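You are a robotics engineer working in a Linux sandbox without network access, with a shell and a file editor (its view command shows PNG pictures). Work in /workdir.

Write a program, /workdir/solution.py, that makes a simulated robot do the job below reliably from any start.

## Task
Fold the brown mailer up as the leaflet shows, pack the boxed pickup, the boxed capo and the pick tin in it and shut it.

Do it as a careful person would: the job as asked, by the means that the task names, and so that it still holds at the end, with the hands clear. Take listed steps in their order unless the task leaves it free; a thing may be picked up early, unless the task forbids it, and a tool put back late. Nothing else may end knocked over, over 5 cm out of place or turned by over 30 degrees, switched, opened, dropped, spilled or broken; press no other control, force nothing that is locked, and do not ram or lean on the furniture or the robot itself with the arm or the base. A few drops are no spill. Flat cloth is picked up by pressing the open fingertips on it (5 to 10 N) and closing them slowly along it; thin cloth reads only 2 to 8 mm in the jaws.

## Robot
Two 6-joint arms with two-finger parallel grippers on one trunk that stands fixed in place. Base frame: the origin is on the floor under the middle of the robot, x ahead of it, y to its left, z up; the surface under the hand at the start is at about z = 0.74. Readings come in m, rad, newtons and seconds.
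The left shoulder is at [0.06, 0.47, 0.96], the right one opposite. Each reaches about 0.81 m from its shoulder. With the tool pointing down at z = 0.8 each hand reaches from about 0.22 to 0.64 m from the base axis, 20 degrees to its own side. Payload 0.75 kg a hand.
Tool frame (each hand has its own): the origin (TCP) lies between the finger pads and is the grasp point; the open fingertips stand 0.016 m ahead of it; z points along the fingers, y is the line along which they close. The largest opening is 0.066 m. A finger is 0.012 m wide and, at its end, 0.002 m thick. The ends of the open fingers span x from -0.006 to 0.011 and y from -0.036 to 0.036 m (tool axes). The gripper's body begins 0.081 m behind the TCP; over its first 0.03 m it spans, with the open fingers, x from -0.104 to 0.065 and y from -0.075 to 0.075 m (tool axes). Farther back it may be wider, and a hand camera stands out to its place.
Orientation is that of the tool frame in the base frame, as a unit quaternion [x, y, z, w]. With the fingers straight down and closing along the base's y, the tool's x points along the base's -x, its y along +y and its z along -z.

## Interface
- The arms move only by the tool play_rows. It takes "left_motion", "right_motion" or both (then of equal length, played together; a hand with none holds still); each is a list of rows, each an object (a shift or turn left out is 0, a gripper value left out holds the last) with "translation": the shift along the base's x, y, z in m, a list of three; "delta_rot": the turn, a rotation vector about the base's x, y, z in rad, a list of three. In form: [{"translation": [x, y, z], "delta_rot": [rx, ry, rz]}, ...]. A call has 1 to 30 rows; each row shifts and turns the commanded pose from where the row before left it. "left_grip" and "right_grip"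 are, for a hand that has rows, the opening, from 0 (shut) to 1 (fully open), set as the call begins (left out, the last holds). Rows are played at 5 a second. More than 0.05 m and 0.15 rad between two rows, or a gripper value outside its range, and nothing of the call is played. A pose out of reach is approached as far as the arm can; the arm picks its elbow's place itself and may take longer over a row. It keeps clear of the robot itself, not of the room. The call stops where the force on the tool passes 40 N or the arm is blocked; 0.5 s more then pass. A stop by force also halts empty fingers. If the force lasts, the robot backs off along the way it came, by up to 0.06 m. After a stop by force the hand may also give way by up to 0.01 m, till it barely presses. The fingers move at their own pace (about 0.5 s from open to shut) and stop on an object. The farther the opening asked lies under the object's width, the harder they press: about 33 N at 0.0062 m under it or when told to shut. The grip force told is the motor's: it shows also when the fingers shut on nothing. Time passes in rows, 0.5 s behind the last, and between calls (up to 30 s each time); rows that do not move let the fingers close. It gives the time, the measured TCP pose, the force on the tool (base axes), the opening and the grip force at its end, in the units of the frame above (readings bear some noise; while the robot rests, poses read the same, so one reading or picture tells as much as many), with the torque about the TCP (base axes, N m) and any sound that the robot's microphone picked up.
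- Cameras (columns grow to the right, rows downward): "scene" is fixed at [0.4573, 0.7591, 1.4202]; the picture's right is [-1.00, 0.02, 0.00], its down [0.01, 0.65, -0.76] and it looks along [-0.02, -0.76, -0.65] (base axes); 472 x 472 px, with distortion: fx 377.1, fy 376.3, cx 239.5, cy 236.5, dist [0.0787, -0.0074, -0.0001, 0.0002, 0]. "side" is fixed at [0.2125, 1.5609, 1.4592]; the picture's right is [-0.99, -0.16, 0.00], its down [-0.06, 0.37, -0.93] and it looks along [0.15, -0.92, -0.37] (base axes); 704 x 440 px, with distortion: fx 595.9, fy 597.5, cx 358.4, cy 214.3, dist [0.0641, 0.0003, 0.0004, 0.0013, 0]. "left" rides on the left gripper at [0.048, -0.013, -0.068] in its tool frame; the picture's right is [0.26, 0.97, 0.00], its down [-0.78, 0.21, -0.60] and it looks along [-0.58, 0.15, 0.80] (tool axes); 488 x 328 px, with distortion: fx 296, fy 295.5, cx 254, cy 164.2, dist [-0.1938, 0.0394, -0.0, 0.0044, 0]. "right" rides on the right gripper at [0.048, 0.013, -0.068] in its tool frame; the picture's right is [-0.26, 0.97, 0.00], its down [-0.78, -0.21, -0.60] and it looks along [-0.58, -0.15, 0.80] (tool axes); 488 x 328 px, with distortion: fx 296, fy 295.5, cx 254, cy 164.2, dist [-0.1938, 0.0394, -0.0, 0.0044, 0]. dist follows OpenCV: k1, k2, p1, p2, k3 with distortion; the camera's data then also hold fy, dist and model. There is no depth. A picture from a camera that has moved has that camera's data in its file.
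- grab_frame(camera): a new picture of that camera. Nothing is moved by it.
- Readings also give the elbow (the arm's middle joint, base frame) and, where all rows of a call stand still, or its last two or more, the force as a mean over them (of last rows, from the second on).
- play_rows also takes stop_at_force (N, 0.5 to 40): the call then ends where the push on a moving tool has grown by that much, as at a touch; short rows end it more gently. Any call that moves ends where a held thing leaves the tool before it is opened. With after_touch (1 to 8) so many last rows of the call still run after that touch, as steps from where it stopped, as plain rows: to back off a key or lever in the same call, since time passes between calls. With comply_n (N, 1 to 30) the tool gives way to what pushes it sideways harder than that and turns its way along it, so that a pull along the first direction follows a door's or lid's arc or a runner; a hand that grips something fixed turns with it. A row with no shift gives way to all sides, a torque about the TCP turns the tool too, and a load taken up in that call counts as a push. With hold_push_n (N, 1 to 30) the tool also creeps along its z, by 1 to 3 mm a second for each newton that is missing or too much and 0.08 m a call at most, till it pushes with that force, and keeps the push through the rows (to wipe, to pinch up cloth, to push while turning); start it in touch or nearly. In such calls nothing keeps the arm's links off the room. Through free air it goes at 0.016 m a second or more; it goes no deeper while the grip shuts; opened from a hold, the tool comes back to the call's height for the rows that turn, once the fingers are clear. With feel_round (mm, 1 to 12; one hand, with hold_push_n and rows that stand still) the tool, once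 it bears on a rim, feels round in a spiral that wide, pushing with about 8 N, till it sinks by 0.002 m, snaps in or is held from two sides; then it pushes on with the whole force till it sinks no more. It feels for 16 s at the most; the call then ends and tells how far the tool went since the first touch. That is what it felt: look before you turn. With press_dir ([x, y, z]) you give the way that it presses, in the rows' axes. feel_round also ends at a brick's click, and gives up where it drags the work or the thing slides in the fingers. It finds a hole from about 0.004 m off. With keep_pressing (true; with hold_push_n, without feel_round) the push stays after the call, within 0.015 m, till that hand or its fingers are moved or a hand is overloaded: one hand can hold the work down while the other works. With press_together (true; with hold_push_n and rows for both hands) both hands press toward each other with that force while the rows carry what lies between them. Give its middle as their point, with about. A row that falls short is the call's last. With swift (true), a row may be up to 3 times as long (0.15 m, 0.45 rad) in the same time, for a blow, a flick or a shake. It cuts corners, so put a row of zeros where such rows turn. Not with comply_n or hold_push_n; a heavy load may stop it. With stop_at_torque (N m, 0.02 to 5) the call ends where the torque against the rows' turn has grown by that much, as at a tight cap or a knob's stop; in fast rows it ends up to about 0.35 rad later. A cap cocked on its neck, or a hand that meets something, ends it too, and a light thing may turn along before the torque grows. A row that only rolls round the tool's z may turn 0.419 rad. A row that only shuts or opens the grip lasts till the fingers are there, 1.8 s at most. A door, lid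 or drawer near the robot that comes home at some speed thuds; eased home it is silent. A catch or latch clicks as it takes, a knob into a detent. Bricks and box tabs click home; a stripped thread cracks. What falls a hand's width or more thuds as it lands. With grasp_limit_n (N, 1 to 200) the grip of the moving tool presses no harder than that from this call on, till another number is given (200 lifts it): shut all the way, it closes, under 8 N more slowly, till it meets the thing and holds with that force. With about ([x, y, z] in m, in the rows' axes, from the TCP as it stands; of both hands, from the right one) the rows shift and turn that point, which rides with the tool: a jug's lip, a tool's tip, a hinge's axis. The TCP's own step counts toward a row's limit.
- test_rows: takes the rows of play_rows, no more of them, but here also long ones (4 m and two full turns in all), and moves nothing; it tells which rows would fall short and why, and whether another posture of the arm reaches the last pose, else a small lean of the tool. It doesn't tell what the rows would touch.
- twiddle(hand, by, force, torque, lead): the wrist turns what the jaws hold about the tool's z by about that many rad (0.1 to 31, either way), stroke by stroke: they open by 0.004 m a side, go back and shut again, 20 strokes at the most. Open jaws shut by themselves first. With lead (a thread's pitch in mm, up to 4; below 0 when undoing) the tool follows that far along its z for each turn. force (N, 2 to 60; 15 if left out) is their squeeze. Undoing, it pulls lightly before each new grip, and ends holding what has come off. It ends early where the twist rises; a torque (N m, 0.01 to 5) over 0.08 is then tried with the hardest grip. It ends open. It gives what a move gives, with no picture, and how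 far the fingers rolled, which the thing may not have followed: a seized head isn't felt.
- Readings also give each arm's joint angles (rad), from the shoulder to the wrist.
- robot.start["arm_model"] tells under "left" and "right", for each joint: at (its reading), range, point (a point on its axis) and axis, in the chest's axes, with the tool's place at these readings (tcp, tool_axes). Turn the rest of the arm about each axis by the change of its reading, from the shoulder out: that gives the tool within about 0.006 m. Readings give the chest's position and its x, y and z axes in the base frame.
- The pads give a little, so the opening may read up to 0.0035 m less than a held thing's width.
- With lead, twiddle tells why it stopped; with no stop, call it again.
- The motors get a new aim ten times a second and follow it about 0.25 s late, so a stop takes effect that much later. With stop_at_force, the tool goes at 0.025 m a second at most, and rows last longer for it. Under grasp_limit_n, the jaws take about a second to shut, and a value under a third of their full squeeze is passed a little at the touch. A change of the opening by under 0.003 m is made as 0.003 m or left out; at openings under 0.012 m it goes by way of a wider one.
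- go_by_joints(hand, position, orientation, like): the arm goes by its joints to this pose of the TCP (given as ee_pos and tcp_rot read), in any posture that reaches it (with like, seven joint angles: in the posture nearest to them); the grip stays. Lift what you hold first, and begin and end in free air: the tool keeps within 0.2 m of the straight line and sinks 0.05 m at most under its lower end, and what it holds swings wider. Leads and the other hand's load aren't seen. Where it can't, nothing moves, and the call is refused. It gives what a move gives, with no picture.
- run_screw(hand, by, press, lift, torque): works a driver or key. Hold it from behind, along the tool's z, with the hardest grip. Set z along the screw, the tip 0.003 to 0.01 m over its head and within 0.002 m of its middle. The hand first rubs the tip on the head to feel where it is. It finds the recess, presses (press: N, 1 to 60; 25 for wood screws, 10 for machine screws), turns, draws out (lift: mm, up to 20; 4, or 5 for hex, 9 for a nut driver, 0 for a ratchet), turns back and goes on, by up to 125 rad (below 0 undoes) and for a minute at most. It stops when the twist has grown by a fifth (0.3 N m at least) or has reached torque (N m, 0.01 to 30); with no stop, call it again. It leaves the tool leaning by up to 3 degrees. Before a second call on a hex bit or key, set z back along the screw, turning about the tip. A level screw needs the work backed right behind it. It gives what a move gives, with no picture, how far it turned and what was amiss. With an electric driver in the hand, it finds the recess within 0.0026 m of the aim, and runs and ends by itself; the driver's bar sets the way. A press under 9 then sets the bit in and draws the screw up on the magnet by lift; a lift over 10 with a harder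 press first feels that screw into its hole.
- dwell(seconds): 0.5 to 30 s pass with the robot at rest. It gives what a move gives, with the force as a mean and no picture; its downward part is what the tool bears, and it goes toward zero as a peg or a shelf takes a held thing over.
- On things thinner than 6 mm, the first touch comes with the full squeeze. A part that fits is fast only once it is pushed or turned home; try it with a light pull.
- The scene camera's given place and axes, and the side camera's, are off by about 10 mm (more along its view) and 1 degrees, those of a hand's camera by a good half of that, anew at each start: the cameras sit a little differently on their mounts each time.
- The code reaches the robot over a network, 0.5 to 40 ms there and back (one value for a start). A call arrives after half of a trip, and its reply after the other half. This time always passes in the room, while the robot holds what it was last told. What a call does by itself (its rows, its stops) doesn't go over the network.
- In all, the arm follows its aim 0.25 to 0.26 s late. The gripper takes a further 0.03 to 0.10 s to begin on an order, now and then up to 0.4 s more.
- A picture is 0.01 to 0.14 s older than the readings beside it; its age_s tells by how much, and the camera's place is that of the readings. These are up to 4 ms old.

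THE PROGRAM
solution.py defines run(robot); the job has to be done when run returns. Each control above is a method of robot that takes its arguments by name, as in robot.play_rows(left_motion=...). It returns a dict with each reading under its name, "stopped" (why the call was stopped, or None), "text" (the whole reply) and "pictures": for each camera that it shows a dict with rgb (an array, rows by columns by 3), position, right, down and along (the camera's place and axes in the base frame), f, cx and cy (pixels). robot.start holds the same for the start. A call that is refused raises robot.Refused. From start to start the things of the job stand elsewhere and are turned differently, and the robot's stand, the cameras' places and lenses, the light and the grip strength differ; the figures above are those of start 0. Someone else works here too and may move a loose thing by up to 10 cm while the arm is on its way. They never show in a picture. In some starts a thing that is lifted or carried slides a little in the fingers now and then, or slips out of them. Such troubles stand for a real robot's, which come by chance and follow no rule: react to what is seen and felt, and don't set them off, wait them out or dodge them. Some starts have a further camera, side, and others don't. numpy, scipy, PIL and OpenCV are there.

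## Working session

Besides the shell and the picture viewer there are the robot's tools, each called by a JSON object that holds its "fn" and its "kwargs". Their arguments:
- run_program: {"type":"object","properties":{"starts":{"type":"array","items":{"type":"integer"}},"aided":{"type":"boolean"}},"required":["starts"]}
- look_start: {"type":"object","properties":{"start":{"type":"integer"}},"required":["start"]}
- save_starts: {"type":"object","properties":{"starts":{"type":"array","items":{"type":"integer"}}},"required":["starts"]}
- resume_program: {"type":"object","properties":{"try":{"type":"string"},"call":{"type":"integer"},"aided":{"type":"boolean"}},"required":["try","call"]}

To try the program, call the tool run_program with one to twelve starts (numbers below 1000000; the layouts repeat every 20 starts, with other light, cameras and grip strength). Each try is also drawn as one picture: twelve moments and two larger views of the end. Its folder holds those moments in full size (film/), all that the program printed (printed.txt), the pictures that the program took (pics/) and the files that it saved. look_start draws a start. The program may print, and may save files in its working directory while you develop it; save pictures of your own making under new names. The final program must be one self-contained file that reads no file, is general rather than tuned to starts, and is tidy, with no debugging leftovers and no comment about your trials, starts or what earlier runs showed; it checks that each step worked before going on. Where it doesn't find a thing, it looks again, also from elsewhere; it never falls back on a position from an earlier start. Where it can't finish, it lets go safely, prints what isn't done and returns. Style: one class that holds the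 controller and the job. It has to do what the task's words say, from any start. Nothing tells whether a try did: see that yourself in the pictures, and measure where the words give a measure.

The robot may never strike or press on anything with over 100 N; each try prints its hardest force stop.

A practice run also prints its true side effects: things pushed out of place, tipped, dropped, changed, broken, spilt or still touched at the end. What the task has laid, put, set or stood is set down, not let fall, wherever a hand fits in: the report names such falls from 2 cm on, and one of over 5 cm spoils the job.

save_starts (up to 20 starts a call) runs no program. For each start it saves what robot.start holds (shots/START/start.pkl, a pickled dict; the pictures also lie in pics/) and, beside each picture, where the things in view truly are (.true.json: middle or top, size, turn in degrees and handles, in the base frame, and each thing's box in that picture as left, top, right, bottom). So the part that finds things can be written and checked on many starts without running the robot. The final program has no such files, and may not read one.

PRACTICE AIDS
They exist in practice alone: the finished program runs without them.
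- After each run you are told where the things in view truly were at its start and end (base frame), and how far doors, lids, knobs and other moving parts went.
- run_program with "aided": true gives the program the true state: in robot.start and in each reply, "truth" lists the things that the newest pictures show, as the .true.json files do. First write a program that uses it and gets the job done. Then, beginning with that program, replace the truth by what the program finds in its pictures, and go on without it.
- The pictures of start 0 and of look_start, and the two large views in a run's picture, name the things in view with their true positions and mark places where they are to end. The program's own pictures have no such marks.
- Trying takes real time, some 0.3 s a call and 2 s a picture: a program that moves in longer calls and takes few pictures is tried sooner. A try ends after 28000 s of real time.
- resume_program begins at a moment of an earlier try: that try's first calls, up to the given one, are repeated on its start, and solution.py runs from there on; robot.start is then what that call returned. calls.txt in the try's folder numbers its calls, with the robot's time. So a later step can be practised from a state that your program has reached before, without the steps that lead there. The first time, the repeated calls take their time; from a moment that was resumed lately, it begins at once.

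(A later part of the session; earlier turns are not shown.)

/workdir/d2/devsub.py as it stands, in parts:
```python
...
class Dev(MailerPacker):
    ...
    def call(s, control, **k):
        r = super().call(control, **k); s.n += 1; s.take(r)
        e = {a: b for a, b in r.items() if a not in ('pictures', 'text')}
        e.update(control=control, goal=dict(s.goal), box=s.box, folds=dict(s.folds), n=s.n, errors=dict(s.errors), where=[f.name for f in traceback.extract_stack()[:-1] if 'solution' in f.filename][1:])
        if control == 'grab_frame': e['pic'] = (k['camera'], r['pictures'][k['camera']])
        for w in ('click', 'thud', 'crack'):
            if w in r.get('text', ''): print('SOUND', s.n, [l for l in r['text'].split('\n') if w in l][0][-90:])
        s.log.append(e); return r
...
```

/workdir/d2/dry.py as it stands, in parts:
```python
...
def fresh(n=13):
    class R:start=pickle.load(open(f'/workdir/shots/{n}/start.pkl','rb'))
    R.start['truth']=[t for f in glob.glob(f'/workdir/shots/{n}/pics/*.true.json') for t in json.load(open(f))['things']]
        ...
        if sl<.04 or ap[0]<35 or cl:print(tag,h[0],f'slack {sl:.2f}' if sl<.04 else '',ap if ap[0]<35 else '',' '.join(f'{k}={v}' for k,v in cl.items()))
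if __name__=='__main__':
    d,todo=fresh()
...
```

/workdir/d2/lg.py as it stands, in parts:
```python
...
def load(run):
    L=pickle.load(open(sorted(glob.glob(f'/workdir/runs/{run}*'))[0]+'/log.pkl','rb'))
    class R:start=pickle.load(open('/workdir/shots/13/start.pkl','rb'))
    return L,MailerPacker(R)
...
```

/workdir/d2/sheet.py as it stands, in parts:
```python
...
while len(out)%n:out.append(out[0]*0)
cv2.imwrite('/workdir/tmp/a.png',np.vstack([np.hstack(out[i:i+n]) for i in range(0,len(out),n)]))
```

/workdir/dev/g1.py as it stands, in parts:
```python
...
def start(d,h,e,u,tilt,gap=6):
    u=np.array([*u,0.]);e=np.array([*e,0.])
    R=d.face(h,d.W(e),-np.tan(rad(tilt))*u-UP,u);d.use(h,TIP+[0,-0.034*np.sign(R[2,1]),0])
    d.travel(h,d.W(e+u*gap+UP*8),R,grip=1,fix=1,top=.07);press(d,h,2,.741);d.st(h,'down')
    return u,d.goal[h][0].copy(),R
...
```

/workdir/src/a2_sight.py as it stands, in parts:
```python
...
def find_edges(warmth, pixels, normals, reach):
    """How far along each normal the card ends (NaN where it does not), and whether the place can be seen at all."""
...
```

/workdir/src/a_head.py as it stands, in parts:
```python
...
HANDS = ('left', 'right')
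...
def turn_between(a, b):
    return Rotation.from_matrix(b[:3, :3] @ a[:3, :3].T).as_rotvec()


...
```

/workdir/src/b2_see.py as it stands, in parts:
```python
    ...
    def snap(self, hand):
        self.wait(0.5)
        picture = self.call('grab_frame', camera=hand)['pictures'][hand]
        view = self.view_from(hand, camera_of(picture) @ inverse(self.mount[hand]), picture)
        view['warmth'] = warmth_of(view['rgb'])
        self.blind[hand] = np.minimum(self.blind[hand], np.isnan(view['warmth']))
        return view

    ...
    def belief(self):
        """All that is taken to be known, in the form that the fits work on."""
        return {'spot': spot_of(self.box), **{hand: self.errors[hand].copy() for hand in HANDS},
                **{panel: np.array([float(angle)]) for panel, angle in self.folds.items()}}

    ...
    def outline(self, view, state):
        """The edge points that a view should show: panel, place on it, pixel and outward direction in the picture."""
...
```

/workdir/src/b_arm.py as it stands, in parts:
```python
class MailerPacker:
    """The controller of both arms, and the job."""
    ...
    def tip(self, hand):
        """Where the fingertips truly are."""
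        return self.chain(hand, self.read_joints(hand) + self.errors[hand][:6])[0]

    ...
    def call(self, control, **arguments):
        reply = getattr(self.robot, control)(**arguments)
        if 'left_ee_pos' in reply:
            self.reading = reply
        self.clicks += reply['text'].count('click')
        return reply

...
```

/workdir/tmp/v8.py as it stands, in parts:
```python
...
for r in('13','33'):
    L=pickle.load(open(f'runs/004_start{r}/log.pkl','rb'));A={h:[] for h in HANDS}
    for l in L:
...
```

{"fn": "run_program", "kwargs": {"starts": [103,104,109,102], "aided": true}}

```text
start 103: the program ran to its end; ended at 175 s after 113 calls; force stops 0; side effects: none; picture: runs/064_start103/film.png
truly, at the start (base frame, m): brown mailer middle [0.265, 0.304, 0.741], turned -64.0 degrees; boxed pickup middle [0.254, -0.122, 0.76], turned -75.0 degrees; brown mailer inside top [0.268, 0.306, 0.743], turned -64.0 degrees; boxed capo middle [0.403, -0.082, 0.758], turned -75.0 degrees; pick tin middle [0.329, -0.102, 0.757], turned -75.0 degrees; brown mailer back wall middle [0.351, 0.346, 0.741], turned to -0.0 degrees (shut 90.0, open 0.0); brown mailer lid middle [0.436, 0.387, 0.741], turned to -0.0 degrees (shut 90.0, open 0.0); red goods board middle [0.327, -0.103, 0.744], turned -75.0 degrees; brown mailer right inner wall middle [0.357, 0.112, 0.741], turned to 0.0 degrees (shut 90.0, open 0.0); brown mailer right back ear middle [0.406, 0.23, 0.741], turned to 0.0 degrees (shut 90.0, open 0.0); brown mailer right lid wing middle [0.488, 0.281, 0.741], turned to 0.0 degrees (shut 90.0, open 0.0); brown mailer right wall top middle [0.341, 0.146, 0.741], turned to 0.0 degrees (shut 90.0, open 0.0); brown mailer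 left back ear middle [0.295, 0.46, 0.741], turned to 0.0 degrees (shut 90.0, open 0.0); brown mailer left lid wing middle [0.386, 0.493, 0.741], turned to 0.0 degrees (shut 90.0, open 0.0); brown mailer tuck flap middle [0.518, 0.426, 0.741], turned to -0.0 degrees (shut 90.0, open 0.0); brown mailer right outer wall middle [0.325, 0.18, 0.741], turned to 0.0 degrees (shut 90.0, open 0.0)
truly, at the end (base frame, m): brown mailer middle [0.285, 0.211, 0.742], turned -65.0 degrees; boxed pickup middle [0.254, -0.124, 0.76], turned -76.0 degrees; brown mailer inside top [0.289, 0.212, 0.743], turned -65.0 degrees; boxed capo middle [0.404, -0.087, 0.758], turned -76.0 degrees; pick tin middle [0.329, -0.106, 0.757], turned -76.0 degrees; brown mailer left lid wing middle [0.408, 0.398, 0.742], turned to 0.0 degrees (shut 90.0, open 0.0); brown mailer left back ear middle [0.317, 0.366, 0.742], turned to 0.1 degrees (shut 90.0, open 0.0); brown mailer left inner wall middle [0.195, 0.404, 0.742], turned to 0.0 degrees (shut 90.0, open 0.0); brown mailer left wall top middle [0.21, 0.37, 0.742], turned to -0.0 degrees (shut 90.0, open 0.0); brown mailer left outer wall middle [0.226, 0.335, 0.742], turned to 0.0 degrees (shut 90.0, open 0.0); red goods board middle [0.327, -0.106, 0.744], turned -76.0 degrees; brown mailer lid middle [0.457, 0.291, 0.742], turned to -0.0 degrees (shut 90.0, open 0.0); brown mailer back wall middle [0.372, 0.251, 0.742], turned to -0.0 degrees (shut 90.0, open 0.0); brown mailer tuck flap middle [0.54, 0.33, 0.741], turned to 0.0 degrees (shut 90.0, open 0.0); orange jack plug middle [0.552, -0.096, 0.756], turned -179.0 degrees; orange patch cord middle [0.569, -0.214, 0.752]
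truly, parts that move: brown mailer back wall turns from 90 (shut) to 0 (open) degrees: -0 at the start, -0 to -0 on the way, -0 at the end; brown mailer lid turns from 90 (shut) to 0 (open) degrees: -0 at the start, -0 to -0 on the way, -0 at the end; brown mailer right inner wall turns from 90 (shut) to 0 (open) degrees: 0 at the start, 0 to 0 on the way, 0 at the end; brown mailer right back ear turns from 90 (shut) to 0 (open) degrees: 0 at the start, 0 to 0 on the way, 0 at the end; brown mailer right lid wing turns from 90 (shut) to 0 (open) degrees: 0 at the start, 0 to 0 on the way, 0 at the end; brown mailer right wall top turns from 90 (shut) to 0 (open) degrees: 0 at the start, 0 to 0 on the way, 0 at the end; brown mailer left back ear turns from 90 (shut) to 0 (open) degrees: 0 at the start, 0 to 0.1 on the way, 0.1 at the end; brown mailer left lid wing turns from 90 (shut) to 0 (open) degrees: 0 at the start, 0 to 0 on the way, 0 at the end
6 look l1 191:0.92 e[-2.3 -1.5 -1.8] d9.1 
11 look l1 167:0.87 e[-13.   -4.9  -2.1] d8.2 
15 look l1 125:0.98 e[-0.2  2.3 -2. ] d9.1 
19 look l1 274:0.88 e[ 0.5  2.4 -1.1] d11.5 
23 look l1 235:0.90 e[ 2.3  4.4 -1.2] d11.1 
27 look l1 181:0.93 e[ 1.8  3.7 -1.5] d9.7 
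31 look l1 162:0.94 e[ 2.2  3.1 -1.4] d9.3 
CAL [-5.2  2.5 -0. ] shakes [0 1 0 1 0 0 1] agree 0.88 ['194:0.95']
    left [ 0.   0.3 -0.2  1.3  1.9 -2.  -8.6 -5.5  7.2 -0.1 -0.   0.1]
CHECK cal1 32 t=47 [260. 306. -64.] 
43 look l1 119:0.82 e[-4.7  3.7  0.3] d1.5 
CHECK drag 44 t=67 [280. 215. -65.] 
48 look l1 264:0.96 e[-3.8  0.7  0.3] d10.9 
52 look l1 156:0.78 e[-3.1  1.1  0.4] d8.8 
56 look l1 114:0.91 e[-4.   2.4  0.4] d9.4 
60 look l1 149:0.89 e[-3.5  3.4  0.4] d8.6 
64 look l1 146:0.78 e[-4.3  3.2  0.2] d8.3 
68 look l1 169:0.89 e[-4.3  4.1  0.2] d8.7 
72 look l1 194:0.79 e[-4.6  1.3  0.4] d9.0 
78 look r1 240:0.97 e[11.6 -1.4  0.6] d11.4 
82 look r1 171:0.96 e[ 5.3  5.3 -1.1] d10.5 
86 look r1 129:0.97 e[15.3 -1.1 -3.7] d9.0 
90 look r1 183:0.87 e[25.6  1.  -3.8] d10.4 
94 look r1 200:0.93 e[25.7 -4.  -4.1] d9.7 
98 look r1 216:0.83 e[23.6  3.  -4.6] d9.8 
102 look r1 211:0.85 e[25.1  5.6 -4.4] d10.5 
CAL [0.4 7.4 1.3] shakes [1 1 1 0 1 1 1 1 1 0 1 1 1 1] agree 0.78 ['194:0.95', '200:1.00']
    left [ 1.1  0.1 -0.1  1.3  2.  -2.  -8.8 -5.6  7.2 -0.2  0.1  0.1]
    right [ 1.1 -0.  -0.3  1.3 -3.6 -3.9  5.5 -9.1 -6.6 -0.3 -0.3  0.4]
CHECK cal2 103 t=160 [285. 218. -64.] 
CHECK goods 113 t=175 [285. 218. -64.]

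start 104: the program ran to its end; ended at 187 s after 117 calls; force stops 0; side effects: none; picture: runs/064_start104/film.png
truly, at the start (base frame, m): brown mailer middle [0.401, 0.32, 0.741], turned -100.0 degrees; boxed pickup middle [0.428, -0.061, 0.76], turned 154.0 degrees; brown mailer inside top [0.405, 0.32, 0.743], turned -100.0 degrees; boxed capo middle [0.361, -0.2, 0.758], turned 154.0 degrees; pick tin middle [0.395, -0.13, 0.757], turned 154.0 degrees; brown mailer left outer wall middle [0.426, 0.456, 0.741], turned to 0.0 degrees (shut 90.0, open 0.0); red goods board middle [0.396, -0.129, 0.744], turned 154.0 degrees; brown mailer back wall middle [0.496, 0.303, 0.741], turned to -0.0 degrees (shut 90.0, open 0.0); brown mailer front wall middle [0.307, 0.337, 0.741], turned to 0.0 degrees (shut 90.0, open 0.0); brown mailer left back ear middle [0.517, 0.429, 0.741], turned to 0.0 degrees (shut 90.0, open 0.0); brown mailer left wall top middle [0.433, 0.493, 0.741], turned to 0.0 degrees (shut 90.0, open 0.0); brown mailer left front ear middle [0.331, 0.463, 0.741], turned to -0.0 degrees (shut 90.0, open 0.0); brown mailer right inner wall middle [0.363, 0.111, 0.741], turned to 0.0 degrees (shut 90.0, open 0.0); brown mailer left inner wall middle [0.439, 0.53, 0.741], turned to 0.0 degrees (shut 90.0, open 0.0); brown mailer right outer wall middle [0.377, 0.185, 0.741], turned to 0.0 degrees (shut 90.0, open 0.0); brown mailer lid middle [0.589, 0.286, 0.741], turned to -0.0 degrees (shut 90.0, open 0.0)
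truly, at the end (base frame, m): brown mailer middle [0.336, 0.231, 0.742], turned -96.0 degrees; boxed pickup middle [0.428, -0.061, 0.76], turned 154.0 degrees; brown mailer inside top [0.34, 0.23, 0.743], turned -96.0 degrees; boxed capo middle [0.361, -0.2, 0.758], turned 154.0 degrees; pick tin middle [0.395, -0.13, 0.757], turned 154.0 degrees; brown mailer left inner wall middle [0.358, 0.443, 0.742], turned to 0.0 degrees (shut 90.0, open 0.0); brown mailer left wall top middle [0.354, 0.406, 0.742], turned to 0.0 degrees (shut 90.0, open 0.0); brown mailer left outer wall middle [0.35, 0.368, 0.742], turned to 0.0 degrees (shut 90.0, open 0.0); brown mailer left front ear middle [0.255, 0.367, 0.742], turned to 0.1 degrees (shut 90.0, open 0.0); brown mailer left back ear middle [0.443, 0.347, 0.742], turned to 0.1 degrees (shut 90.0, open 0.0); red goods board middle [0.396, -0.129, 0.744], turned 154.0 degrees; brown mailer left lid wing middle [0.538, 0.328, 0.742], turned to 0.0 degrees (shut 90.0, open 0.0); brown mailer right inner wall middle [0.313, 0.019, 0.742], turned to 0.0 degrees (shut 90.0, open 0.0); brown mailer front wall middle [0.24, 0.241, 0.742], turned to 0.1 degrees (shut 90.0, open 0.0); brown mailer back wall middle [0.431, 0.22, 0.742], turned to 0.0 degrees (shut 90.0, open 0.0); brown mailer right wall top middle [0.317, 0.056, 0.741], turned to -0.0 degrees (shut 90.0, open 0.0)
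truly, parts that move: brown mailer left outer wall turns from 90 (shut) to 0 (open) degrees: 0 at the start, 0 to 0 on the way, 0 at the end; brown mailer back wall turns from 90 (shut) to 0 (open) degrees: -0 at the start, -0 to -0 on the way, 0 at the end; brown mailer front wall turns from 90 (shut) to 0 (open) degrees: 0 at the start, 0 to 0.1 on the way, 0.1 at the end; brown mailer left back ear turns from 90 (shut) to 0 (open) degrees: 0 at the start, 0 to 0.1 on the way, 0.1 at the end; brown mailer left wall top turns from 90 (shut) to 0 (open) degrees: 0 at the start, 0 to 0 on the way, 0 at the end; brown mailer left front ear turns from 90 (shut) to 0 (open) degrees: -0 at the start, -0 to 0.1 on the way, 0.1 at the end; brown mailer right inner wall turns from 90 (shut) to 0 (open) degrees: 0 at the start, 0 to 0 on the way, 0 at the end; brown mailer left inner wall turns from 90 (shut) to 0 (open) degrees: 0 at the start, 0 to 0 on the way, 0 at the end
6 look l1 325:0.99 e[ -2.5 -16.9  -2. ] d11.9 
10 look l1 235:0.98 e[-7.3 -7.  -1.8] d9.3 
14 look l1 167:0.99 e[-3.5  4.9 -1.6] d8.7 
18 look l1 130:0.98 e[ 2.9  2.7 -1.2] d9.0 
22 look l1 199:0.99 e[ 2.3  7.7 -1.3] d8.6 
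27 look l1 221:0.98 e[ 3.1 -6.1 -0.9] d10.4 
31 look l1 251:0.95 e[ 2.4 -8.7 -1. ] d11.9 
CAL [-4.1  0.2 -0.5] shakes [1 1 1 1 1 1 1] agree 0.95 ['200:1.00']
    left [-0.   0.1 -0.1 -0.5  1.4 -0.6 -0.3  6.5  4.5 -0.2  0.4  0.4]
CHECK cal1 32 t=49 [ 397.  320. -101.] 
45 look l1 121:0.99 e[-4.4  0.3 -0.3] d1.3 
CHECK drag 46 t=72 [332. 231. -96.] 
50 look l1 237:0.86 e[-6.5 -1.  -0.2] d9.0 
55 look l1 176:0.84 e[-3.5 -0.1 -0. ] d8.8 
59 look l1 86:0.79 e[-2.  -0.8 -0.4] d8.7 
63 look l1 77:0.83 e[-4.3  1.6 -0.1] d9.4 
67 look l1 135:0.79 e[-3.8 -2.3 -0. ] d9.1 
71 look l1 121:0.74 e[-2.8 -2.3 -0.2] d9.2 
75 look l1 82:0.73 e[-1.8 -1.  -0.4] d9.8 
82 look r1 294:0.90 e[ 6.5  3.9 -1. ] d12.7 
87 look r1 150:0.99 e[ 0.3  5.6 -0.6] d9.4 
91 look r1 177:0.78 e[ 1.3  7.3 -0.9] d10.4 
95 look r1 198:0.83 e[ 4.8  4.2 -1.1] d9.8 
99 look r1 150:0.97 e[ 7.4  5.2 -1.3] d10.5 
103 look r1 188:0.90 e[ 6.   4.9 -1.5] d10.7 
107 look r1 279:0.90 e[ 7.5  4.2 -1.6] d11.5 
CAL [-3.3  3.8  0.1] shakes [1 1 1 0 1 1 0 0 1 1 1 0 0 0] agree 0.73 ['200:1.00', '200:1.00']
    left [ 0.5 -0.2  0.3 -0.5  1.3 -0.4 -0.3  6.6  4.5 -0.2  0.4  0.4]
    right [-0.2 -0.4  0.4  2.6 -1.3 -1.6  1.1  1.6 -9.  -0.   0.4 -0.2]
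CHECK cal2 108 t=175 [333. 235. -96.] 
CHECK goods 117 t=187 [333. 235. -96.]

start 109: the program ran to its end; ended at 196 s after 120 calls; force stops 0; side effects: none; picture: runs/064_start109/film.png
truly, at the start (base frame, m): brown mailer middle [0.283, 0.055, 0.741], turned -123.0 degrees; boxed pickup middle [0.256, -0.338, 0.76], turned -35.0 degrees; brown mailer inside top [0.286, 0.053, 0.743], turned -123.0 degrees; boxed capo middle [0.344, -0.212, 0.758], turned -35.0 degrees; pick tin middle [0.3, -0.275, 0.757], turned -35.0 degrees; brown mailer back wall middle [0.364, 0.003, 0.741], turned to -0.0 degrees (shut 90.0, open 0.0); brown mailer right outer wall middle [0.208, -0.061, 0.741], turned to 0.0 degrees (shut 90.0, open 0.0); brown mailer right back ear middle [0.293, -0.103, 0.741], turned to 0.0 degrees (shut 90.0, open 0.0); brown mailer front wall middle [0.203, 0.107, 0.741], turned to 0.0 degrees (shut 90.0, open 0.0); brown mailer right wall top middle [0.187, -0.092, 0.741], turned to 0.0 degrees (shut 90.0, open 0.0); brown mailer right front ear middle [0.134, 0.0, 0.741], turned to -0.0 degrees (shut 90.0, open 0.0); brown mailer lid middle [0.443, -0.048, 0.741], turned to -0.0 degrees (shut 90.0, open 0.0); brown mailer right inner wall middle [0.167, -0.124, 0.741], turned to 0.0 degrees (shut 90.0, open 0.0); brown mailer right lid wing middle [0.379, -0.148, 0.741], turned to 0.0 degrees (shut 90.0, open 0.0); brown mailer left back ear middle [0.432, 0.111, 0.741], turned to 0.0 degrees (shut 90.0, open 0.0); brown mailer left outer wall middle [0.358, 0.171, 0.741], turned to 0.0 degrees (shut 90.0, open 0.0)
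truly, at the end (base frame, m): brown mailer middle [0.296, 0.154, 0.742], turned -125.0 degrees; boxed pickup middle [0.256, -0.338, 0.76], turned -35.0 degrees; brown mailer inside top [0.299, 0.152, 0.743], turned -125.0 degrees; boxed capo middle [0.344, -0.212, 0.758], turned -35.0 degrees; pick tin middle [0.3, -0.275, 0.757], turned -35.0 degrees; brown mailer left inner wall middle [0.417, 0.329, 0.742], turned to 0.0 degrees (shut 90.0, open 0.0); brown mailer left front ear middle [0.291, 0.313, 0.742], turned to 0.0 degrees (shut 90.0, open 0.0); brown mailer left wall top middle [0.396, 0.298, 0.742], turned to -0.0 degrees (shut 90.0, open 0.0); brown mailer left outer wall middle [0.374, 0.267, 0.742], turned to 0.0 degrees (shut 90.0, open 0.0); brown mailer right lid wing middle [0.386, -0.052, 0.742], turned to 0.0 degrees (shut 90.0, open 0.0); brown mailer left back ear middle [0.446, 0.205, 0.742], turned to 0.0 degrees (shut 90.0, open 0.0); orange jack plug middle [0.552, -0.246, 0.756], turned -179.0 degrees; red goods board middle [0.299, -0.277, 0.744], turned -35.0 degrees; brown mailer front wall middle [0.217, 0.208, 0.742], turned to 0.0 degrees (shut 90.0, open 0.0); brown mailer right back ear middle [0.301, -0.005, 0.742], turned to 0.0 degrees (shut 90.0, open 0.0); brown mailer tuck flap middle [0.527, -0.006, 0.741], turned to 0.0 degrees (shut 90.0, open 0.0)
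truly, parts that move: brown mailer back wall turns from 90 (shut) to 0 (open) degrees: -0 at the start, -0 to -0 on the way, 0 at the end; brown mailer right outer wall turns from 90 (shut) to 0 (open) degrees: 0 at the start, 0 to 0 on the way, 0 at the end; brown mailer right back ear turns from 90 (shut) to 0 (open) degrees: 0 at the start, 0 to 0 on the way, 0 at the end; brown mailer front wall turns from 90 (shut) to 0 (open) degrees: 0 at the start, 0 to 0 on the way, 0 at the end; brown mailer right wall top turns from 90 (shut) to 0 (open) degrees: 0 at the start, 0 to 0 on the way, 0 at the end; brown mailer right front ear turns from 90 (shut) to 0 (open) degrees: -0 at the start, -0 to -0 on the way, 0 at the end; brown mailer lid turns from 90 (shut) to 0 (open) degrees: -0 at the start, -0 to -0 on the way, -0 at the end; brown mailer right inner wall turns from 90 (shut) to 0 (open) degrees: 0 at the start, 0 to 0 on the way, 0 at the end
6 look l1 177:1.00 e[-2.1  1.3 -2.4] d9.1 
10 look l1 167:0.99 e[-2.6  6.3 -1.1] d8.2 
15 look l1 179:0.94 e[-9.8 -0.3 -1.6] d10.6 
19 look l1 120:0.98 e[-4.1  0.4 -0. ] d8.1 
23 LOST left 1 [ 4.1 -0.4  0. ]
27 look l1 162:0.88 e[ 5.1  0.5 -1.6] d8.8 
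31 look l1 179:0.98 e[ 8.3  5.1 -2.1] d8.6 
35 look l1 137:0.95 e[ 6.5  2.1 -1.9] d8.1 
CAL [4.8 2.4 0.8] shakes [0 0 0 0 0 0 0] agree 0.88 ['200:1.00']
    left [-0.  -0.1  0.2  1.9 -1.2 -3.   1.  -7.1  1.9  0.4  0.4 -0.3]
CHECK cal1 36 t=57 [ 288.   57. -122.] 
48 look l1 146:0.97 e[4.1 1.6 1.2] d1.4 
CHECK drag 49 t=74 [ 300.  156. -124.] 
53 look l1 233:0.97 e[5.2 6.1 0.8] d9.5 
58 look l1 141:0.96 e[5.  5.9 0.9] d8.8 
62 look l1 146:0.97 e[4.  4.3 1. ] d9.4 
66 look l1 138:0.88 e[4.2 3.8 1. ] d9.4 
70 look l1 135:0.90 e[3.3 3.  1.1] d9.2 
74 look l1 126:0.94 e[3.8 2.5 1.1] d8.6 
78 look l1 148:0.95 e[4.3 3.6 1. ] d8.5 
85 look r1 243:0.99 e[0.  6.1 0.8] d12.1 
89 look r1 167:0.93 e[3.  1.1 1.4] d9.1 
93 look r1 131:0.94 e[1.8 6.2 0.3] d9.5 
97 look r1 161:0.98 e[3.4 2.6 1. ] d9.0 
101 look r1 195:0.94 e[-0.3 -2.9  0.9] d9.3 
105 look r1 95:1.00 e[-3.2 -1.1  0.8] d9.4 
109 look r1 164:0.99 e[-3.8 -0.8  0.9] d10.4 
CAL [3.5 2.7 0.6] shakes [1 1 1 0 1 1 0 1 1 1 1 1 1 0] agree 0.88 ['200:1.00', '200:1.00']
    left [-0.2 -0.1  0.2  2.  -1.2 -2.7  0.9 -7.   1.9  0.4  0.4 -0.3]
    right [-0.1  0.1 -0.4  0.  -0.1 -0.2 -3.2 -5.  -2.8 -0.6  0.   0.7]
CHECK cal2 110 t=177 [ 299.  157. -124.] 
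CHECK goods 120 t=196 [ 299.  157. -124.]

start 102: the program ran to its end; ended at 199 s after 121 calls; force stops 0; side effects: none; picture: runs/064_start102/film.png
truly, at the start (base frame, m): brown mailer middle [0.291, 0.113, 0.741], turned -57.0 degrees; boxed pickup middle [0.605, -0.083, 0.76], turned 132.0 degrees; brown mailer inside top [0.294, 0.115, 0.743], turned -57.0 degrees; boxed capo middle [0.491, -0.187, 0.758], turned 132.0 degrees; pick tin middle [0.548, -0.135, 0.757], turned 132.0 degrees; brown mailer back wall middle [0.371, 0.165, 0.741], turned to -0.0 degrees (shut 90.0, open 0.0); brown mailer right back ear middle [0.439, 0.057, 0.741], turned to 0.0 degrees (shut 90.0, open 0.0); brown mailer lid middle [0.451, 0.216, 0.741], turned to -0.0 degrees (shut 90.0, open 0.0); brown mailer right lid wing middle [0.515, 0.117, 0.741], turned to 0.0 degrees (shut 90.0, open 0.0); brown mailer right outer wall middle [0.366, -0.003, 0.741], turned to 0.0 degrees (shut 90.0, open 0.0); brown mailer left back ear middle [0.301, 0.271, 0.741], turned to 0.0 degrees (shut 90.0, open 0.0); brown mailer right wall top middle [0.386, -0.035, 0.741], turned to 0.0 degrees (shut 90.0, open 0.0); brown mailer left lid wing middle [0.387, 0.315, 0.741], turned to 0.0 degrees (shut 90.0, open 0.0); brown mailer tuck flap middle [0.527, 0.265, 0.741], turned to -0.0 degrees (shut 90.0, open 0.0); brown mailer left outer wall middle [0.216, 0.229, 0.741], turned to 0.0 degrees (shut 90.0, open 0.0); brown mailer front wall middle [0.21, 0.061, 0.741], turned to 0.0 degrees (shut 90.0, open 0.0)
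truly, at the end (base frame, m): brown mailer middle [0.287, 0.157, 0.741], turned -62.0 degrees; boxed pickup middle [0.605, -0.083, 0.76], turned 132.0 degrees; brown mailer inside top [0.291, 0.159, 0.743], turned -62.0 degrees; boxed capo middle [0.491, -0.187, 0.758], turned 132.0 degrees; pick tin middle [0.548, -0.135, 0.757], turned 132.0 degrees; brown mailer left lid wing middle [0.402, 0.35, 0.742], turned to 0.0 degrees (shut 90.0, open 0.0); brown mailer left back ear middle [0.312, 0.314, 0.742], turned to 0.0 degrees (shut 90.0, open 0.0); mailer leaflet middle [0.576, 0.455, 0.873], turned -49.0 degrees; brown mailer left inner wall middle [0.188, 0.346, 0.742], turned to 0.0 degrees (shut 90.0, open 0.0); brown mailer left wall top middle [0.206, 0.313, 0.742], turned to 0.0 degrees (shut 90.0, open 0.0); brown mailer left outer wall middle [0.223, 0.279, 0.742], turned to 0.0 degrees (shut 90.0, open 0.0); brown mailer lid middle [0.456, 0.246, 0.742], turned to 0.0 degrees (shut 90.0, open 0.0); brown mailer back wall middle [0.372, 0.202, 0.741], turned to -0.0 degrees (shut 90.0, open 0.0); brown mailer tuck flap middle [0.536, 0.288, 0.742], turned to -0.0 degrees (shut 90.0, open 0.0); brown mailer right inner wall middle [0.386, -0.032, 0.742], turned to 0.0 degrees (shut 90.0, open 0.0); red goods board middle [0.549, -0.134, 0.744], turned 132.0 degrees
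truly, parts that move: brown mailer back wall turns from 90 (shut) to 0 (open) degrees: -0 at the start, -0 to -0 on the way, -0 at the end; brown mailer right back ear turns from 90 (shut) to 0 (open) degrees: 0 at the start, 0 to 0 on the way, 0 at the end; brown mailer lid turns from 90 (shut) to 0 (open) degrees: -0 at the start, -0 to -0 on the way, 0 at the end; brown mailer right lid wing turns from 90 (shut) to 0 (open) degrees: 0 at the start, 0 to 0 on the way, 0 at the end; brown mailer right outer wall turns from 90 (shut) to 0 (open) degrees: 0 at the start, 0 to 0 on the way, 0 at the end; brown mailer left back ear turns from 90 (shut) to 0 (open) degrees: 0 at the start, 0 to 0 on the way, 0 at the end; brown mailer right wall top turns from 90 (shut) to 0 (open) degrees: 0 at the start, 0 to 0 on the way, 0 at the end; brown mailer left lid wing turns from 90 (shut) to 0 (open) degrees: 0 at the start, 0 to 0 on the way, 0 at the end
6 look l1 185:1.00 e[-2.4 -6.5 -0.9] d8.4 
10 look l1 141:0.97 e[-4.7 -3.  -1.4] d8.9 
14 look l1 136:0.86 e[-8.  -4.2 -1.7] d9.0 
18 look l1 153:0.96 e[-9.1 -0.  -1.2] d8.4 
23 look l1 205:0.96 e[-7.2 -7.8 -1.4] d9.6 
27 LOST left 1 [7.2 7.8 1.4]
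31 look l1 142:0.89 e[-4.  -4.6 -0.6] d9.2 
35 look l1 199:0.82 e[-5.2 -4.7 -0.9] d9.2 
CAL [-2.2  3.3  0.9] shakes [1 0 0 1 1 1 1] agree 0.82 ['200:1.00']
    left [-0.  -0.1  0.1  2.1  2.1 -2.7 -2.4 -2.6  0.1  0.2 -0.4 -0.3]
CHECK cal1 36 t=56 [289. 116. -56.] 
48 look l1 99:0.97 e[-3.1  4.1  0.6] d1.6 
CHECK drag 49 t=75 [284. 161. -61.] 
53 look l1 266:1.00 e[-1.8  3.5  0.5] d11.1 
58 look l1 125:0.94 e[-0.7  5.5  0.6] d9.0 
63 look l1 161:0.98 e[-1.5  3.5  0.8] d9.8 
67 look l1 124:0.94 e[-1.8  3.8  0.7] d9.9 
71 look l1 126:0.98 e[-2.9  7.1  0.5] d8.1 
75 look l1 146:0.85 e[-4.2  7.2  0.4] d8.7 
79 look l1 130:0.98 e[-2.9  6.2  0.5] d10.0 
85 look r1 233:0.95 e[-2.6 -0.4  0.3] d10.4 
90 look r1 201:0.98 e[1.  4.  0.4] d10.2 
95 look r1 161:0.99 e[ 3.7 -2.4  1.3] d9.0 
99 look r1 178:0.94 e[ 1.4 -0.2  1. ] d11.2 
103 look r1 198:0.94 e[ 0.9 -0.5  1. ] d11.2 
107 look r1 228:0.93 e[ 0.8 -1.3  1.1] d11.4 
111 look r1 145:0.97 e[ 1.7 -5.5  0.9] d9.7 
CAL [-3.7  3.4 -0. ] shakes [0 0 0 1 1 0 0 1 1 1 1 0 0 1] agree 0.84 ['200:1.00', '200:1.00']
    left [-0.3  0.2 -0.1  2.2  2.2 -2.4 -2.7 -2.8  0.1  0.1 -0.2 -0.3]
    right [ 0.9  0.2 -0.3 -0.4 -0.6  2.5  4.5 -4.1 -2.  -0.   0.1 -0.5]
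CHECK cal2 112 t=189 [283. 160. -62.] 
CHECK goods 121 t=199 [283. 160. -62.]
```

```bash
cd /workdir && cat > d2/vl.py <<'E'
import sys,pickle,glob,numpy as np,time
G={};exec(''.join(open(f).read() for f in sorted(glob.glob('/workdir/src/*.py'),key=lambda f:(f.split('/')[-1][0],f.split('/')[-1][1]!='_',f))),G);globals().update(G)
np.set_printoptions(precision=1,suppress=True,linewidth=200)
def brief(n): return ''.join(w[0] for w in n.split()).upper() if ' ' in n else n[0].upper()
def load(run):
    D=pickle.load(open(sorted(glob.glob(f'/workdir/runs/{run}*'))[0]+'/log.pkl','rb'))
    class R:start=D['start']
    P=MailerPacker(R);P.mount=D['mount'];P.noted=lambda *a:None;return P,D['log']
def restore(P,L,i):
    """view of log entry i, with P set to the moment before it"""
    l=L[i];h,p=l['pic'];P.reading=[e for e in L[:i] if 'left_ee_pos' in e][-1];P.errors=l['errors'];P.goal=l['goal'];P.box=l['box'];P.folds=dict(l['folds'])
    P.call=lambda *a,**k:{'pictures':{h:p}};v=P.snap(h);v['n']=l['n'];v['noted']=l.get('noted',[]);return v
def pics(L):return [i for i,l in enumerate(L) if 'pic' in l and l['pic'][0] in HANDS]
def at(P,L,n):return restore(P,L,[i for i in pics(L) if L[i]['n']>=n][0])
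def state_of(v):
    N=v['noted'][-1];st=dict(N['state'])
    if N['shake'] is not None:st[v['key']]=N['shake']
    return st
def draw(P,v,st,txt='',k=1):
    im=cv2.resize(np.ascontiguousarray(v['rgb'][...,::-1]),None,fx=k,fy=k,interpolation=cv2.INTER_CUBIC)
    im[cv2.resize(np.isnan(v['warmth']).astype(np.uint8),None,fx=k,fy=k)>0,0]=90
    if st:
      pa,pt,px,no=P.outline(v,st);gap,seen=find_edges(v['warmth'],px,no,3)
      for u,g,s in zip(px,gap,seen):cv2.circle(im,tuple((((u+.5)*k-.5)*16).astype(int).tolist()),18,(0,255,0) if abs(g)<2.5 else (0,0,255) if s else (255,200,0),-1,cv2.LINE_AA,4)
    im=np.ascontiguousarray(im[::-1,::-1]);cv2.putText(im,txt,(4,im.shape[0]-6),0,.5,(0,255,255),1);return im
def sheet(ims,n=3):
    while len(ims)%n:ims.append(ims[0]*0)
    cv2.imwrite('/workdir/tmp/a.png',np.vstack([np.hstack(ims[i:i+n]) for i in range(0,len(ims),n)]))
if __name__=='__main__':
    ims=[]
    for a in sys.argv[1:]:
        run,ns=a.split(':');P,L=load(run)
        for n in ns.split(','):
            v=at(P,L,int(n));ims.append(draw(P,v,state_of(v) if v['noted'] else P.belief(),f"{run} {v['n']} {v['hand']}"))
    sheet(ims,3 if len(ims)!=4 else 2)
E
python3 d2/vl.py 064_start104:71,75,91 064_start109:23 064_start102:27 064_start103:52
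python3 - <<'E'
import sys;sys.path.insert(0,'/workdir/d2')
from vl import *
for r in('064_start104','064_start109'):
    P,L=load(r);P.errors=L[40]['errors']
    for l in L:
        if 'left_ee_pos' in l and 'drag' in l['where'][1:]:
            P.reading=l;print(l['n'],l['where'][2:4],(P.tip('left')-l['goal']['left'])[:3,3],np.degrees(turn_between(l['goal']['left'],P.tip('left'))),l['left_contact_force'])
E
```

```text
33 ['hold', 'travel'] [-1.   0.1  0.3] [ 0.2  0.3 -0.1] [9.6, -4.5, -3.3]
34 ['hold', 'travel'] [-2.4  2.2  0.9] [ 0.3 -0.1 -0.2] [1.9, -0.8, 3.5]
35 ['hold', 'correct'] [-2.   1.3 -0.1] [ 0.3  0.3 -0. ] [-6.9, 3.5, 2.4]
36 ['hold', 'touch_down'] [-0.8  0.8  1.5] [0.1 0.1 0. ] [-8.2, 3.6, 11.3]
37 ['hold', 'touch_down'] [-0.6  0.8  2.9] [ 0.1 -0.   0.3] [-10.0, 4.3, 16.7]
38 ['hold', 'move'] [-0.7  0.7 -0.1] [-0.   0.1  0. ] [5.6, -3.3, 16.9]
39 ['carry', 'slide'] [ 9.5 10.8 -0.2] [0.2 0.1 1.7] [1.1, 9.5, 15.7]
40 ['let_go', 'move'] [-2.  -0.3  0.3] [-0.   0.1  0.2] [-2.0, 2.6, -3.7]
41 ['let_go', 'move'] [-2.7  0.4 -2.2] [0.1 0.2 0. ] [-0.4, -0.8, -7.2]
37 ['hold', 'travel'] [-0.8  0.9 -0.6] [0.3 0.1 0.3] [7.5, -14.2, -2.9]
38 ['hold', 'travel'] [-1.1  1.3 -0.7] [ 0.1  0.4 -0.1] [0.3, -0.7, 3.8]
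39 ['hold', 'correct'] [ 0.5 -0.4 -1.5] [-0.1  0.1  0. ] [-2.2, 5.7, 2.6]
40 ['hold', 'touch_down'] [ 0.9 -2.   2.3] [-0.3 -0.2  0.1] [-1.5, 4.3, 8.4]
41 ['hold', 'move'] [ 0.9 -1.9  0. ] [-0.4 -0.3  0.1] [0.5, -2.5, 13.9]
42 ['carry', 'slide'] [-3.7 -4.2 -0. ] [-0.2 -0.3 -1. ] [5.2, -7.7, 5.2]
43 ['let_go', 'move'] [0.5 0.  0.3] [-0.1 -0.1  0.3] [-1.3, 0.9, -5.0]
44 ['let_go', 'move'] [ 0.5  0.4 -0.7] [-0.2 -0.1  0.7] [0.8, -0.8, -6.8]
```

View /workdir/tmp/a.png

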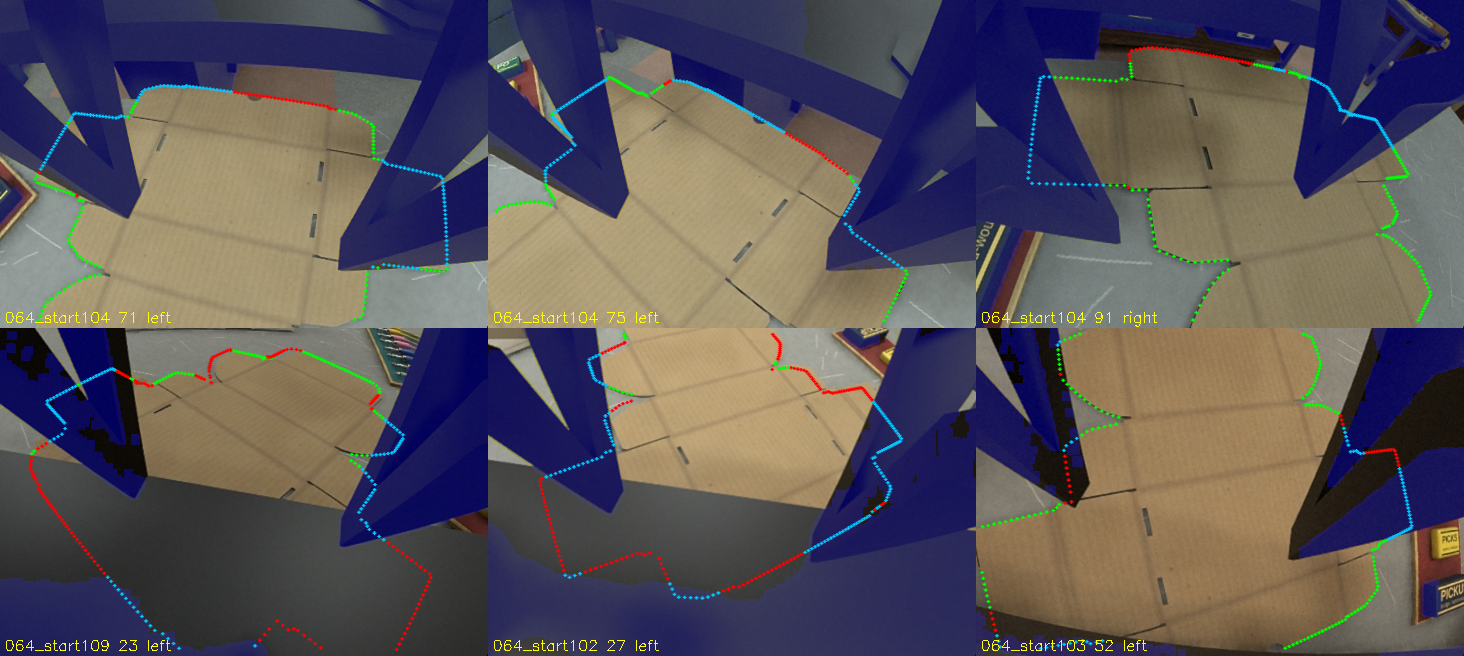

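```bash
cd /workdir && grep -h "CHECK drag" runs/0[0-4]*/printed.txt | sort | uniq -c | head; for f in runs/0[0-4]*/printed.txt; do if grep -q "CHECK drag" $f; then echo $f; grep -B2 "CHECK drag" $f | head -3; fi; done | tail -24; grep -h "CHECK carry" -B4 runs/04*/printed.txt | tail -6; ls runs | head -70 | tr '\n' ' '
```

```text
      1 CHECK drag 11
      1 CHECK drag 21 t=30 [292. 173. -88.] 
runs/021_start33/printed.txt
dragged [0.372, 0.061, 0.742] -87.0 0 
CHECK drag 11
runs/034_start33/printed.txt
20 at: box[17. -2.  7.] 
CHECK drag 21 t=30 [292. 173. -88.] 
--
274 at: box[ 3. -1.  1.] 
279 pinch: box[-1.  0.  0.]  w1.8 e[-1. -3. -2.]
281 lifted: box[0. 0. 0.] tilt1 B=23
286 down: box[-2.  3. -1.] tilt10 B=8 L=3
CHECK carry 287 t=401 [362. 145.  -7.] B=8 RBE=92 LBE=90 L=3 RT=91 LI=11 LT=90 RI=12
002_start0 003_start13 004_start13 004_start33 005_start33 006_start33 007_start33 008_start33 009_start33 009_start4 010_start33 011_start33 012_start33 013_start33 014_start33 015_start33 016_start33 017_start0 017_start14 017_start6 018_start0 018_start14 018_start6 019_start6 020_start33 021_start33 022_start33 023_start33 024_start33 025_start33 026_start33 027_start33 028_start33 029_start33 030_start33 031_start33 032_start33 033_start33 034_start33 035_start33 036_start33 037_start33 038_start33 039_start33 040_start33 041_start33 042_start33 043_start33 044_start33 045_start33 046_start33 047_start33 048_start33 049_start33 050_start33 051_start33 052_start33 053_start33 054_start33 055_start33 056_start33 057_start33 058_start33 059_start33 060_start33 061_start33 062_start33 063_start33 064_start102 064_start103 
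```

```bash
cd /workdir && cat > tmp/g0.py <<'E'
import sys,json;sys.path.insert(0,'/workdir/d2')
from vl import *
ims=[];R={}
for n in range(20):
    S=pickle.load(open(f'shots/{n}/start.pkl','rb'));p=S['pictures']['right'];T=json.load(open(f'shots/{n}/pics/000_right.true.json'))['things']
    rgb=cv2.GaussianBlur(p['rgb'].astype(np.float32),(0,0),.8);lg=np.log(rgb+4);c=np.stack([lg[...,0]-lg[...,1],lg[...,2]-lg[...,1],lg[...,1]],-1)
    m=rgb.sum(-1)>.5*np.percentile(rgb.sum(-1),75);white=np.median(c[m],0);R.setdefault('white',[]).append(white)
    for t in T:
        if t['name'] in('boxed pickup','boxed capo','pick tin','red goods board'):
            b=t.get('box') or t.get('pixels') or [v for k,v in t.items() if 'box' in k][0];b=np.round(b).astype(int).clip(0)
            px=(c[b[1]:b[3],b[0]:b[2]]-white).reshape(-1,3);R.setdefault(t['name'],[]).append(px)
print(np.array(R.pop('white')).round(2).T.tolist())
for k,v in R.items():
    v=np.vstack(v);H,_,_=np.histogram2d(v[:,1],v[:,0],bins=(140,140),range=((-1.6,1.2),(-1.4,1.4)))
    im=cv2.applyColorMap(cv2.resize((np.log1p(H)/np.log1p(H.max())*255).astype(np.uint8),None,fx=2.8,fy=2.8,interpolation=0),cv2.COLORMAP_JET)
    for g in np.arange(-1.5,1.3,.5):
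        x=int((g+1.4)*140);y=int((g+1.6)*140);cv2.line(im,(x,0),(x,400),(255,255,255),1);cv2.line(im,(0,y),(400,y),(255,255,255),1);cv2.putText(im,'%.1f'%g,(x+2,385),0,.4,(255,255,255));cv2.putText(im,'%.1f'%g,(2,y-2),0,.4,(255,255,255))
    cv2.putText(im,k,(100,14),0,.5,(255,255,255));ims.append(im)
cv2.imwrite('tmp/a.png',np.hstack(ims))
E
python3 tmp/g0.py
```

```text
Traceback (most recent call last):
  File "/workdir/tmp/g0.py", line 10, in <module>
    b=t.get('box') or t.get('pixels') or [v for k,v in t.items() if 'box' in k][0];b=np.round(b).astype(int).clip(0)
                                         ~~~~~~~~~~~~~~~~~~~~~~~~~~~~~~~~~~~~~~^^^
IndexError: list index out of range
```

View /workdir/tmp/a.png

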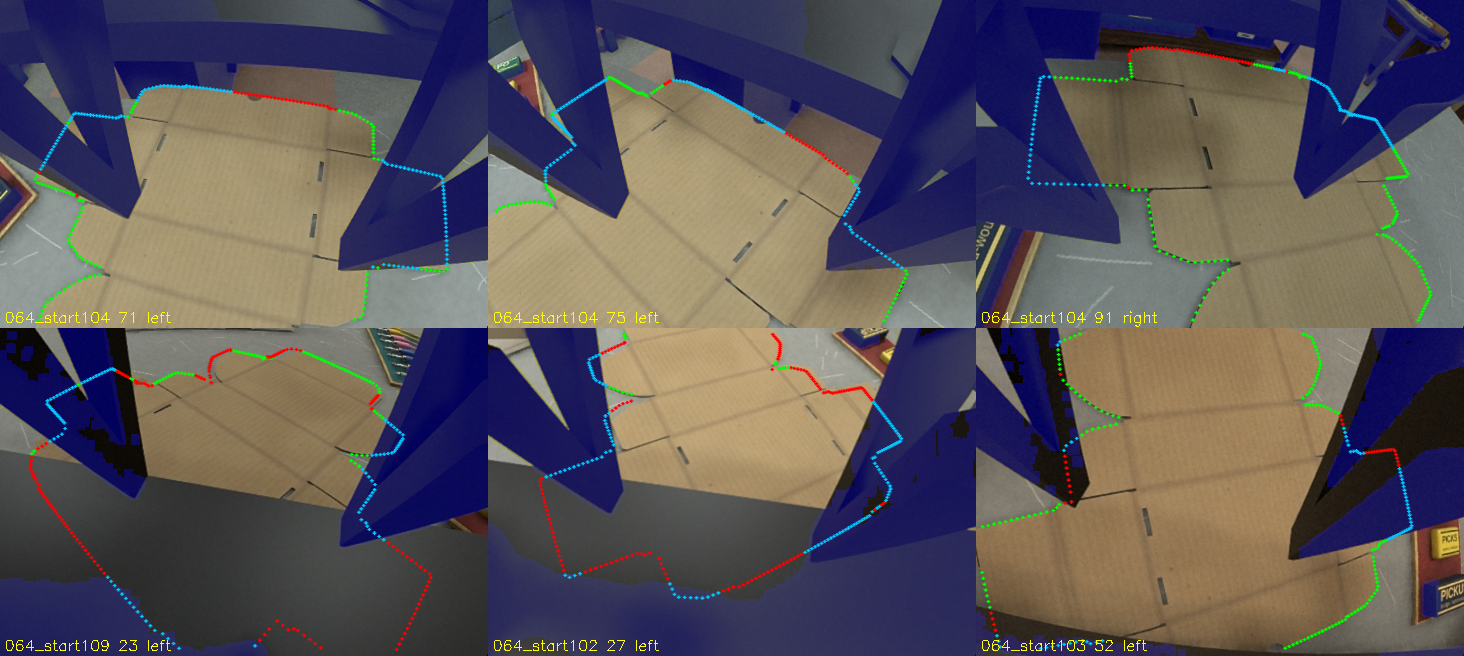

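```bash
cd /workdir && python3 -c "
import json;T=json.load(open('shots/0/pics/000_right.true.json'));print([k for k in T]);print([t for t in T['things'] if t['name']=='pick tin']);print([t['name'] for t in T['things']])"
```

```text
['time_s', 'things']
[{'name': 'pick tin', 'centre': [0.429, -0.227, 0.757], 'size': [0.06, 0.042, 0.016], 'yaw': -81.0, 'tilt': 0, 'foot_top_z': [0.749, 0.765], 'box': [215, 99, 265, 141]}]
['brown mailer', 'boxed pickup', 'brown mailer inside', 'boxed capo', 'pick tin', 'brown mailer right outer wall', 'brown mailer right back ear', 'brown mailer right wall top', 'brown mailer back wall', 'brown mailer right front ear', 'brown mailer right inner wall', 'brown mailer front wall', 'red goods board', 'brown mailer right lid wing', 'brown mailer lid', 'brown mailer left back ear']
```

```bash
cd /workdir && sed -i "s/if t\['name'\] in('boxed pickup'/if 'box' in t and t['name'] in('boxed pickup'/" tmp/g0.py && python3 tmp/g0.py
```

```text
[[-0.05000000074505806, -0.029999999329447746, -0.009999999776482582, -0.07000000029802322, -0.03999999910593033, -0.07999999821186066, -0.05000000074505806, -0.15000000596046448, -0.05999999865889549, -0.019999999552965164, 0.019999999552965164, -0.019999999552965164, -0.029999999329447746, -0.029999999329447746, 0.029999999329447746, 0.009999999776482582, -0.07999999821186066, -0.029999999329447746, -0.05000000074505806, -0.05999999865889549], [-0.009999999776482582, -0.07000000029802322, -0.05000000074505806, -0.019999999552965164, -0.019999999552965164, 0.009999999776482582, -0.05999999865889549, -0.029999999329447746, -0.019999999552965164, -0.07999999821186066, -0.12999999523162842, -0.029999999329447746, -0.029999999329447746, -0.05999999865889549, -0.07999999821186066, -0.07999999821186066, -0.029999999329447746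, -0.05000000074505806, -0.10999999940395355, -0.03999999910593033], [4.980000019073486, 4.760000228881836, 5.039999961853027, 4.889999866485596, 4.909999847412109, 5.179999828338623, 4.820000171661377, 5.059999942779541, 5.039999961853027, 5.050000190734863, 5.059999942779541, 5.0, 5.360000133514404, 5.03000020980835, 5.159999847412109, 4.980000019073486, 4.960000038146973, 5.070000171661377, 4.889999866485596, 4.980000019073486]]
```

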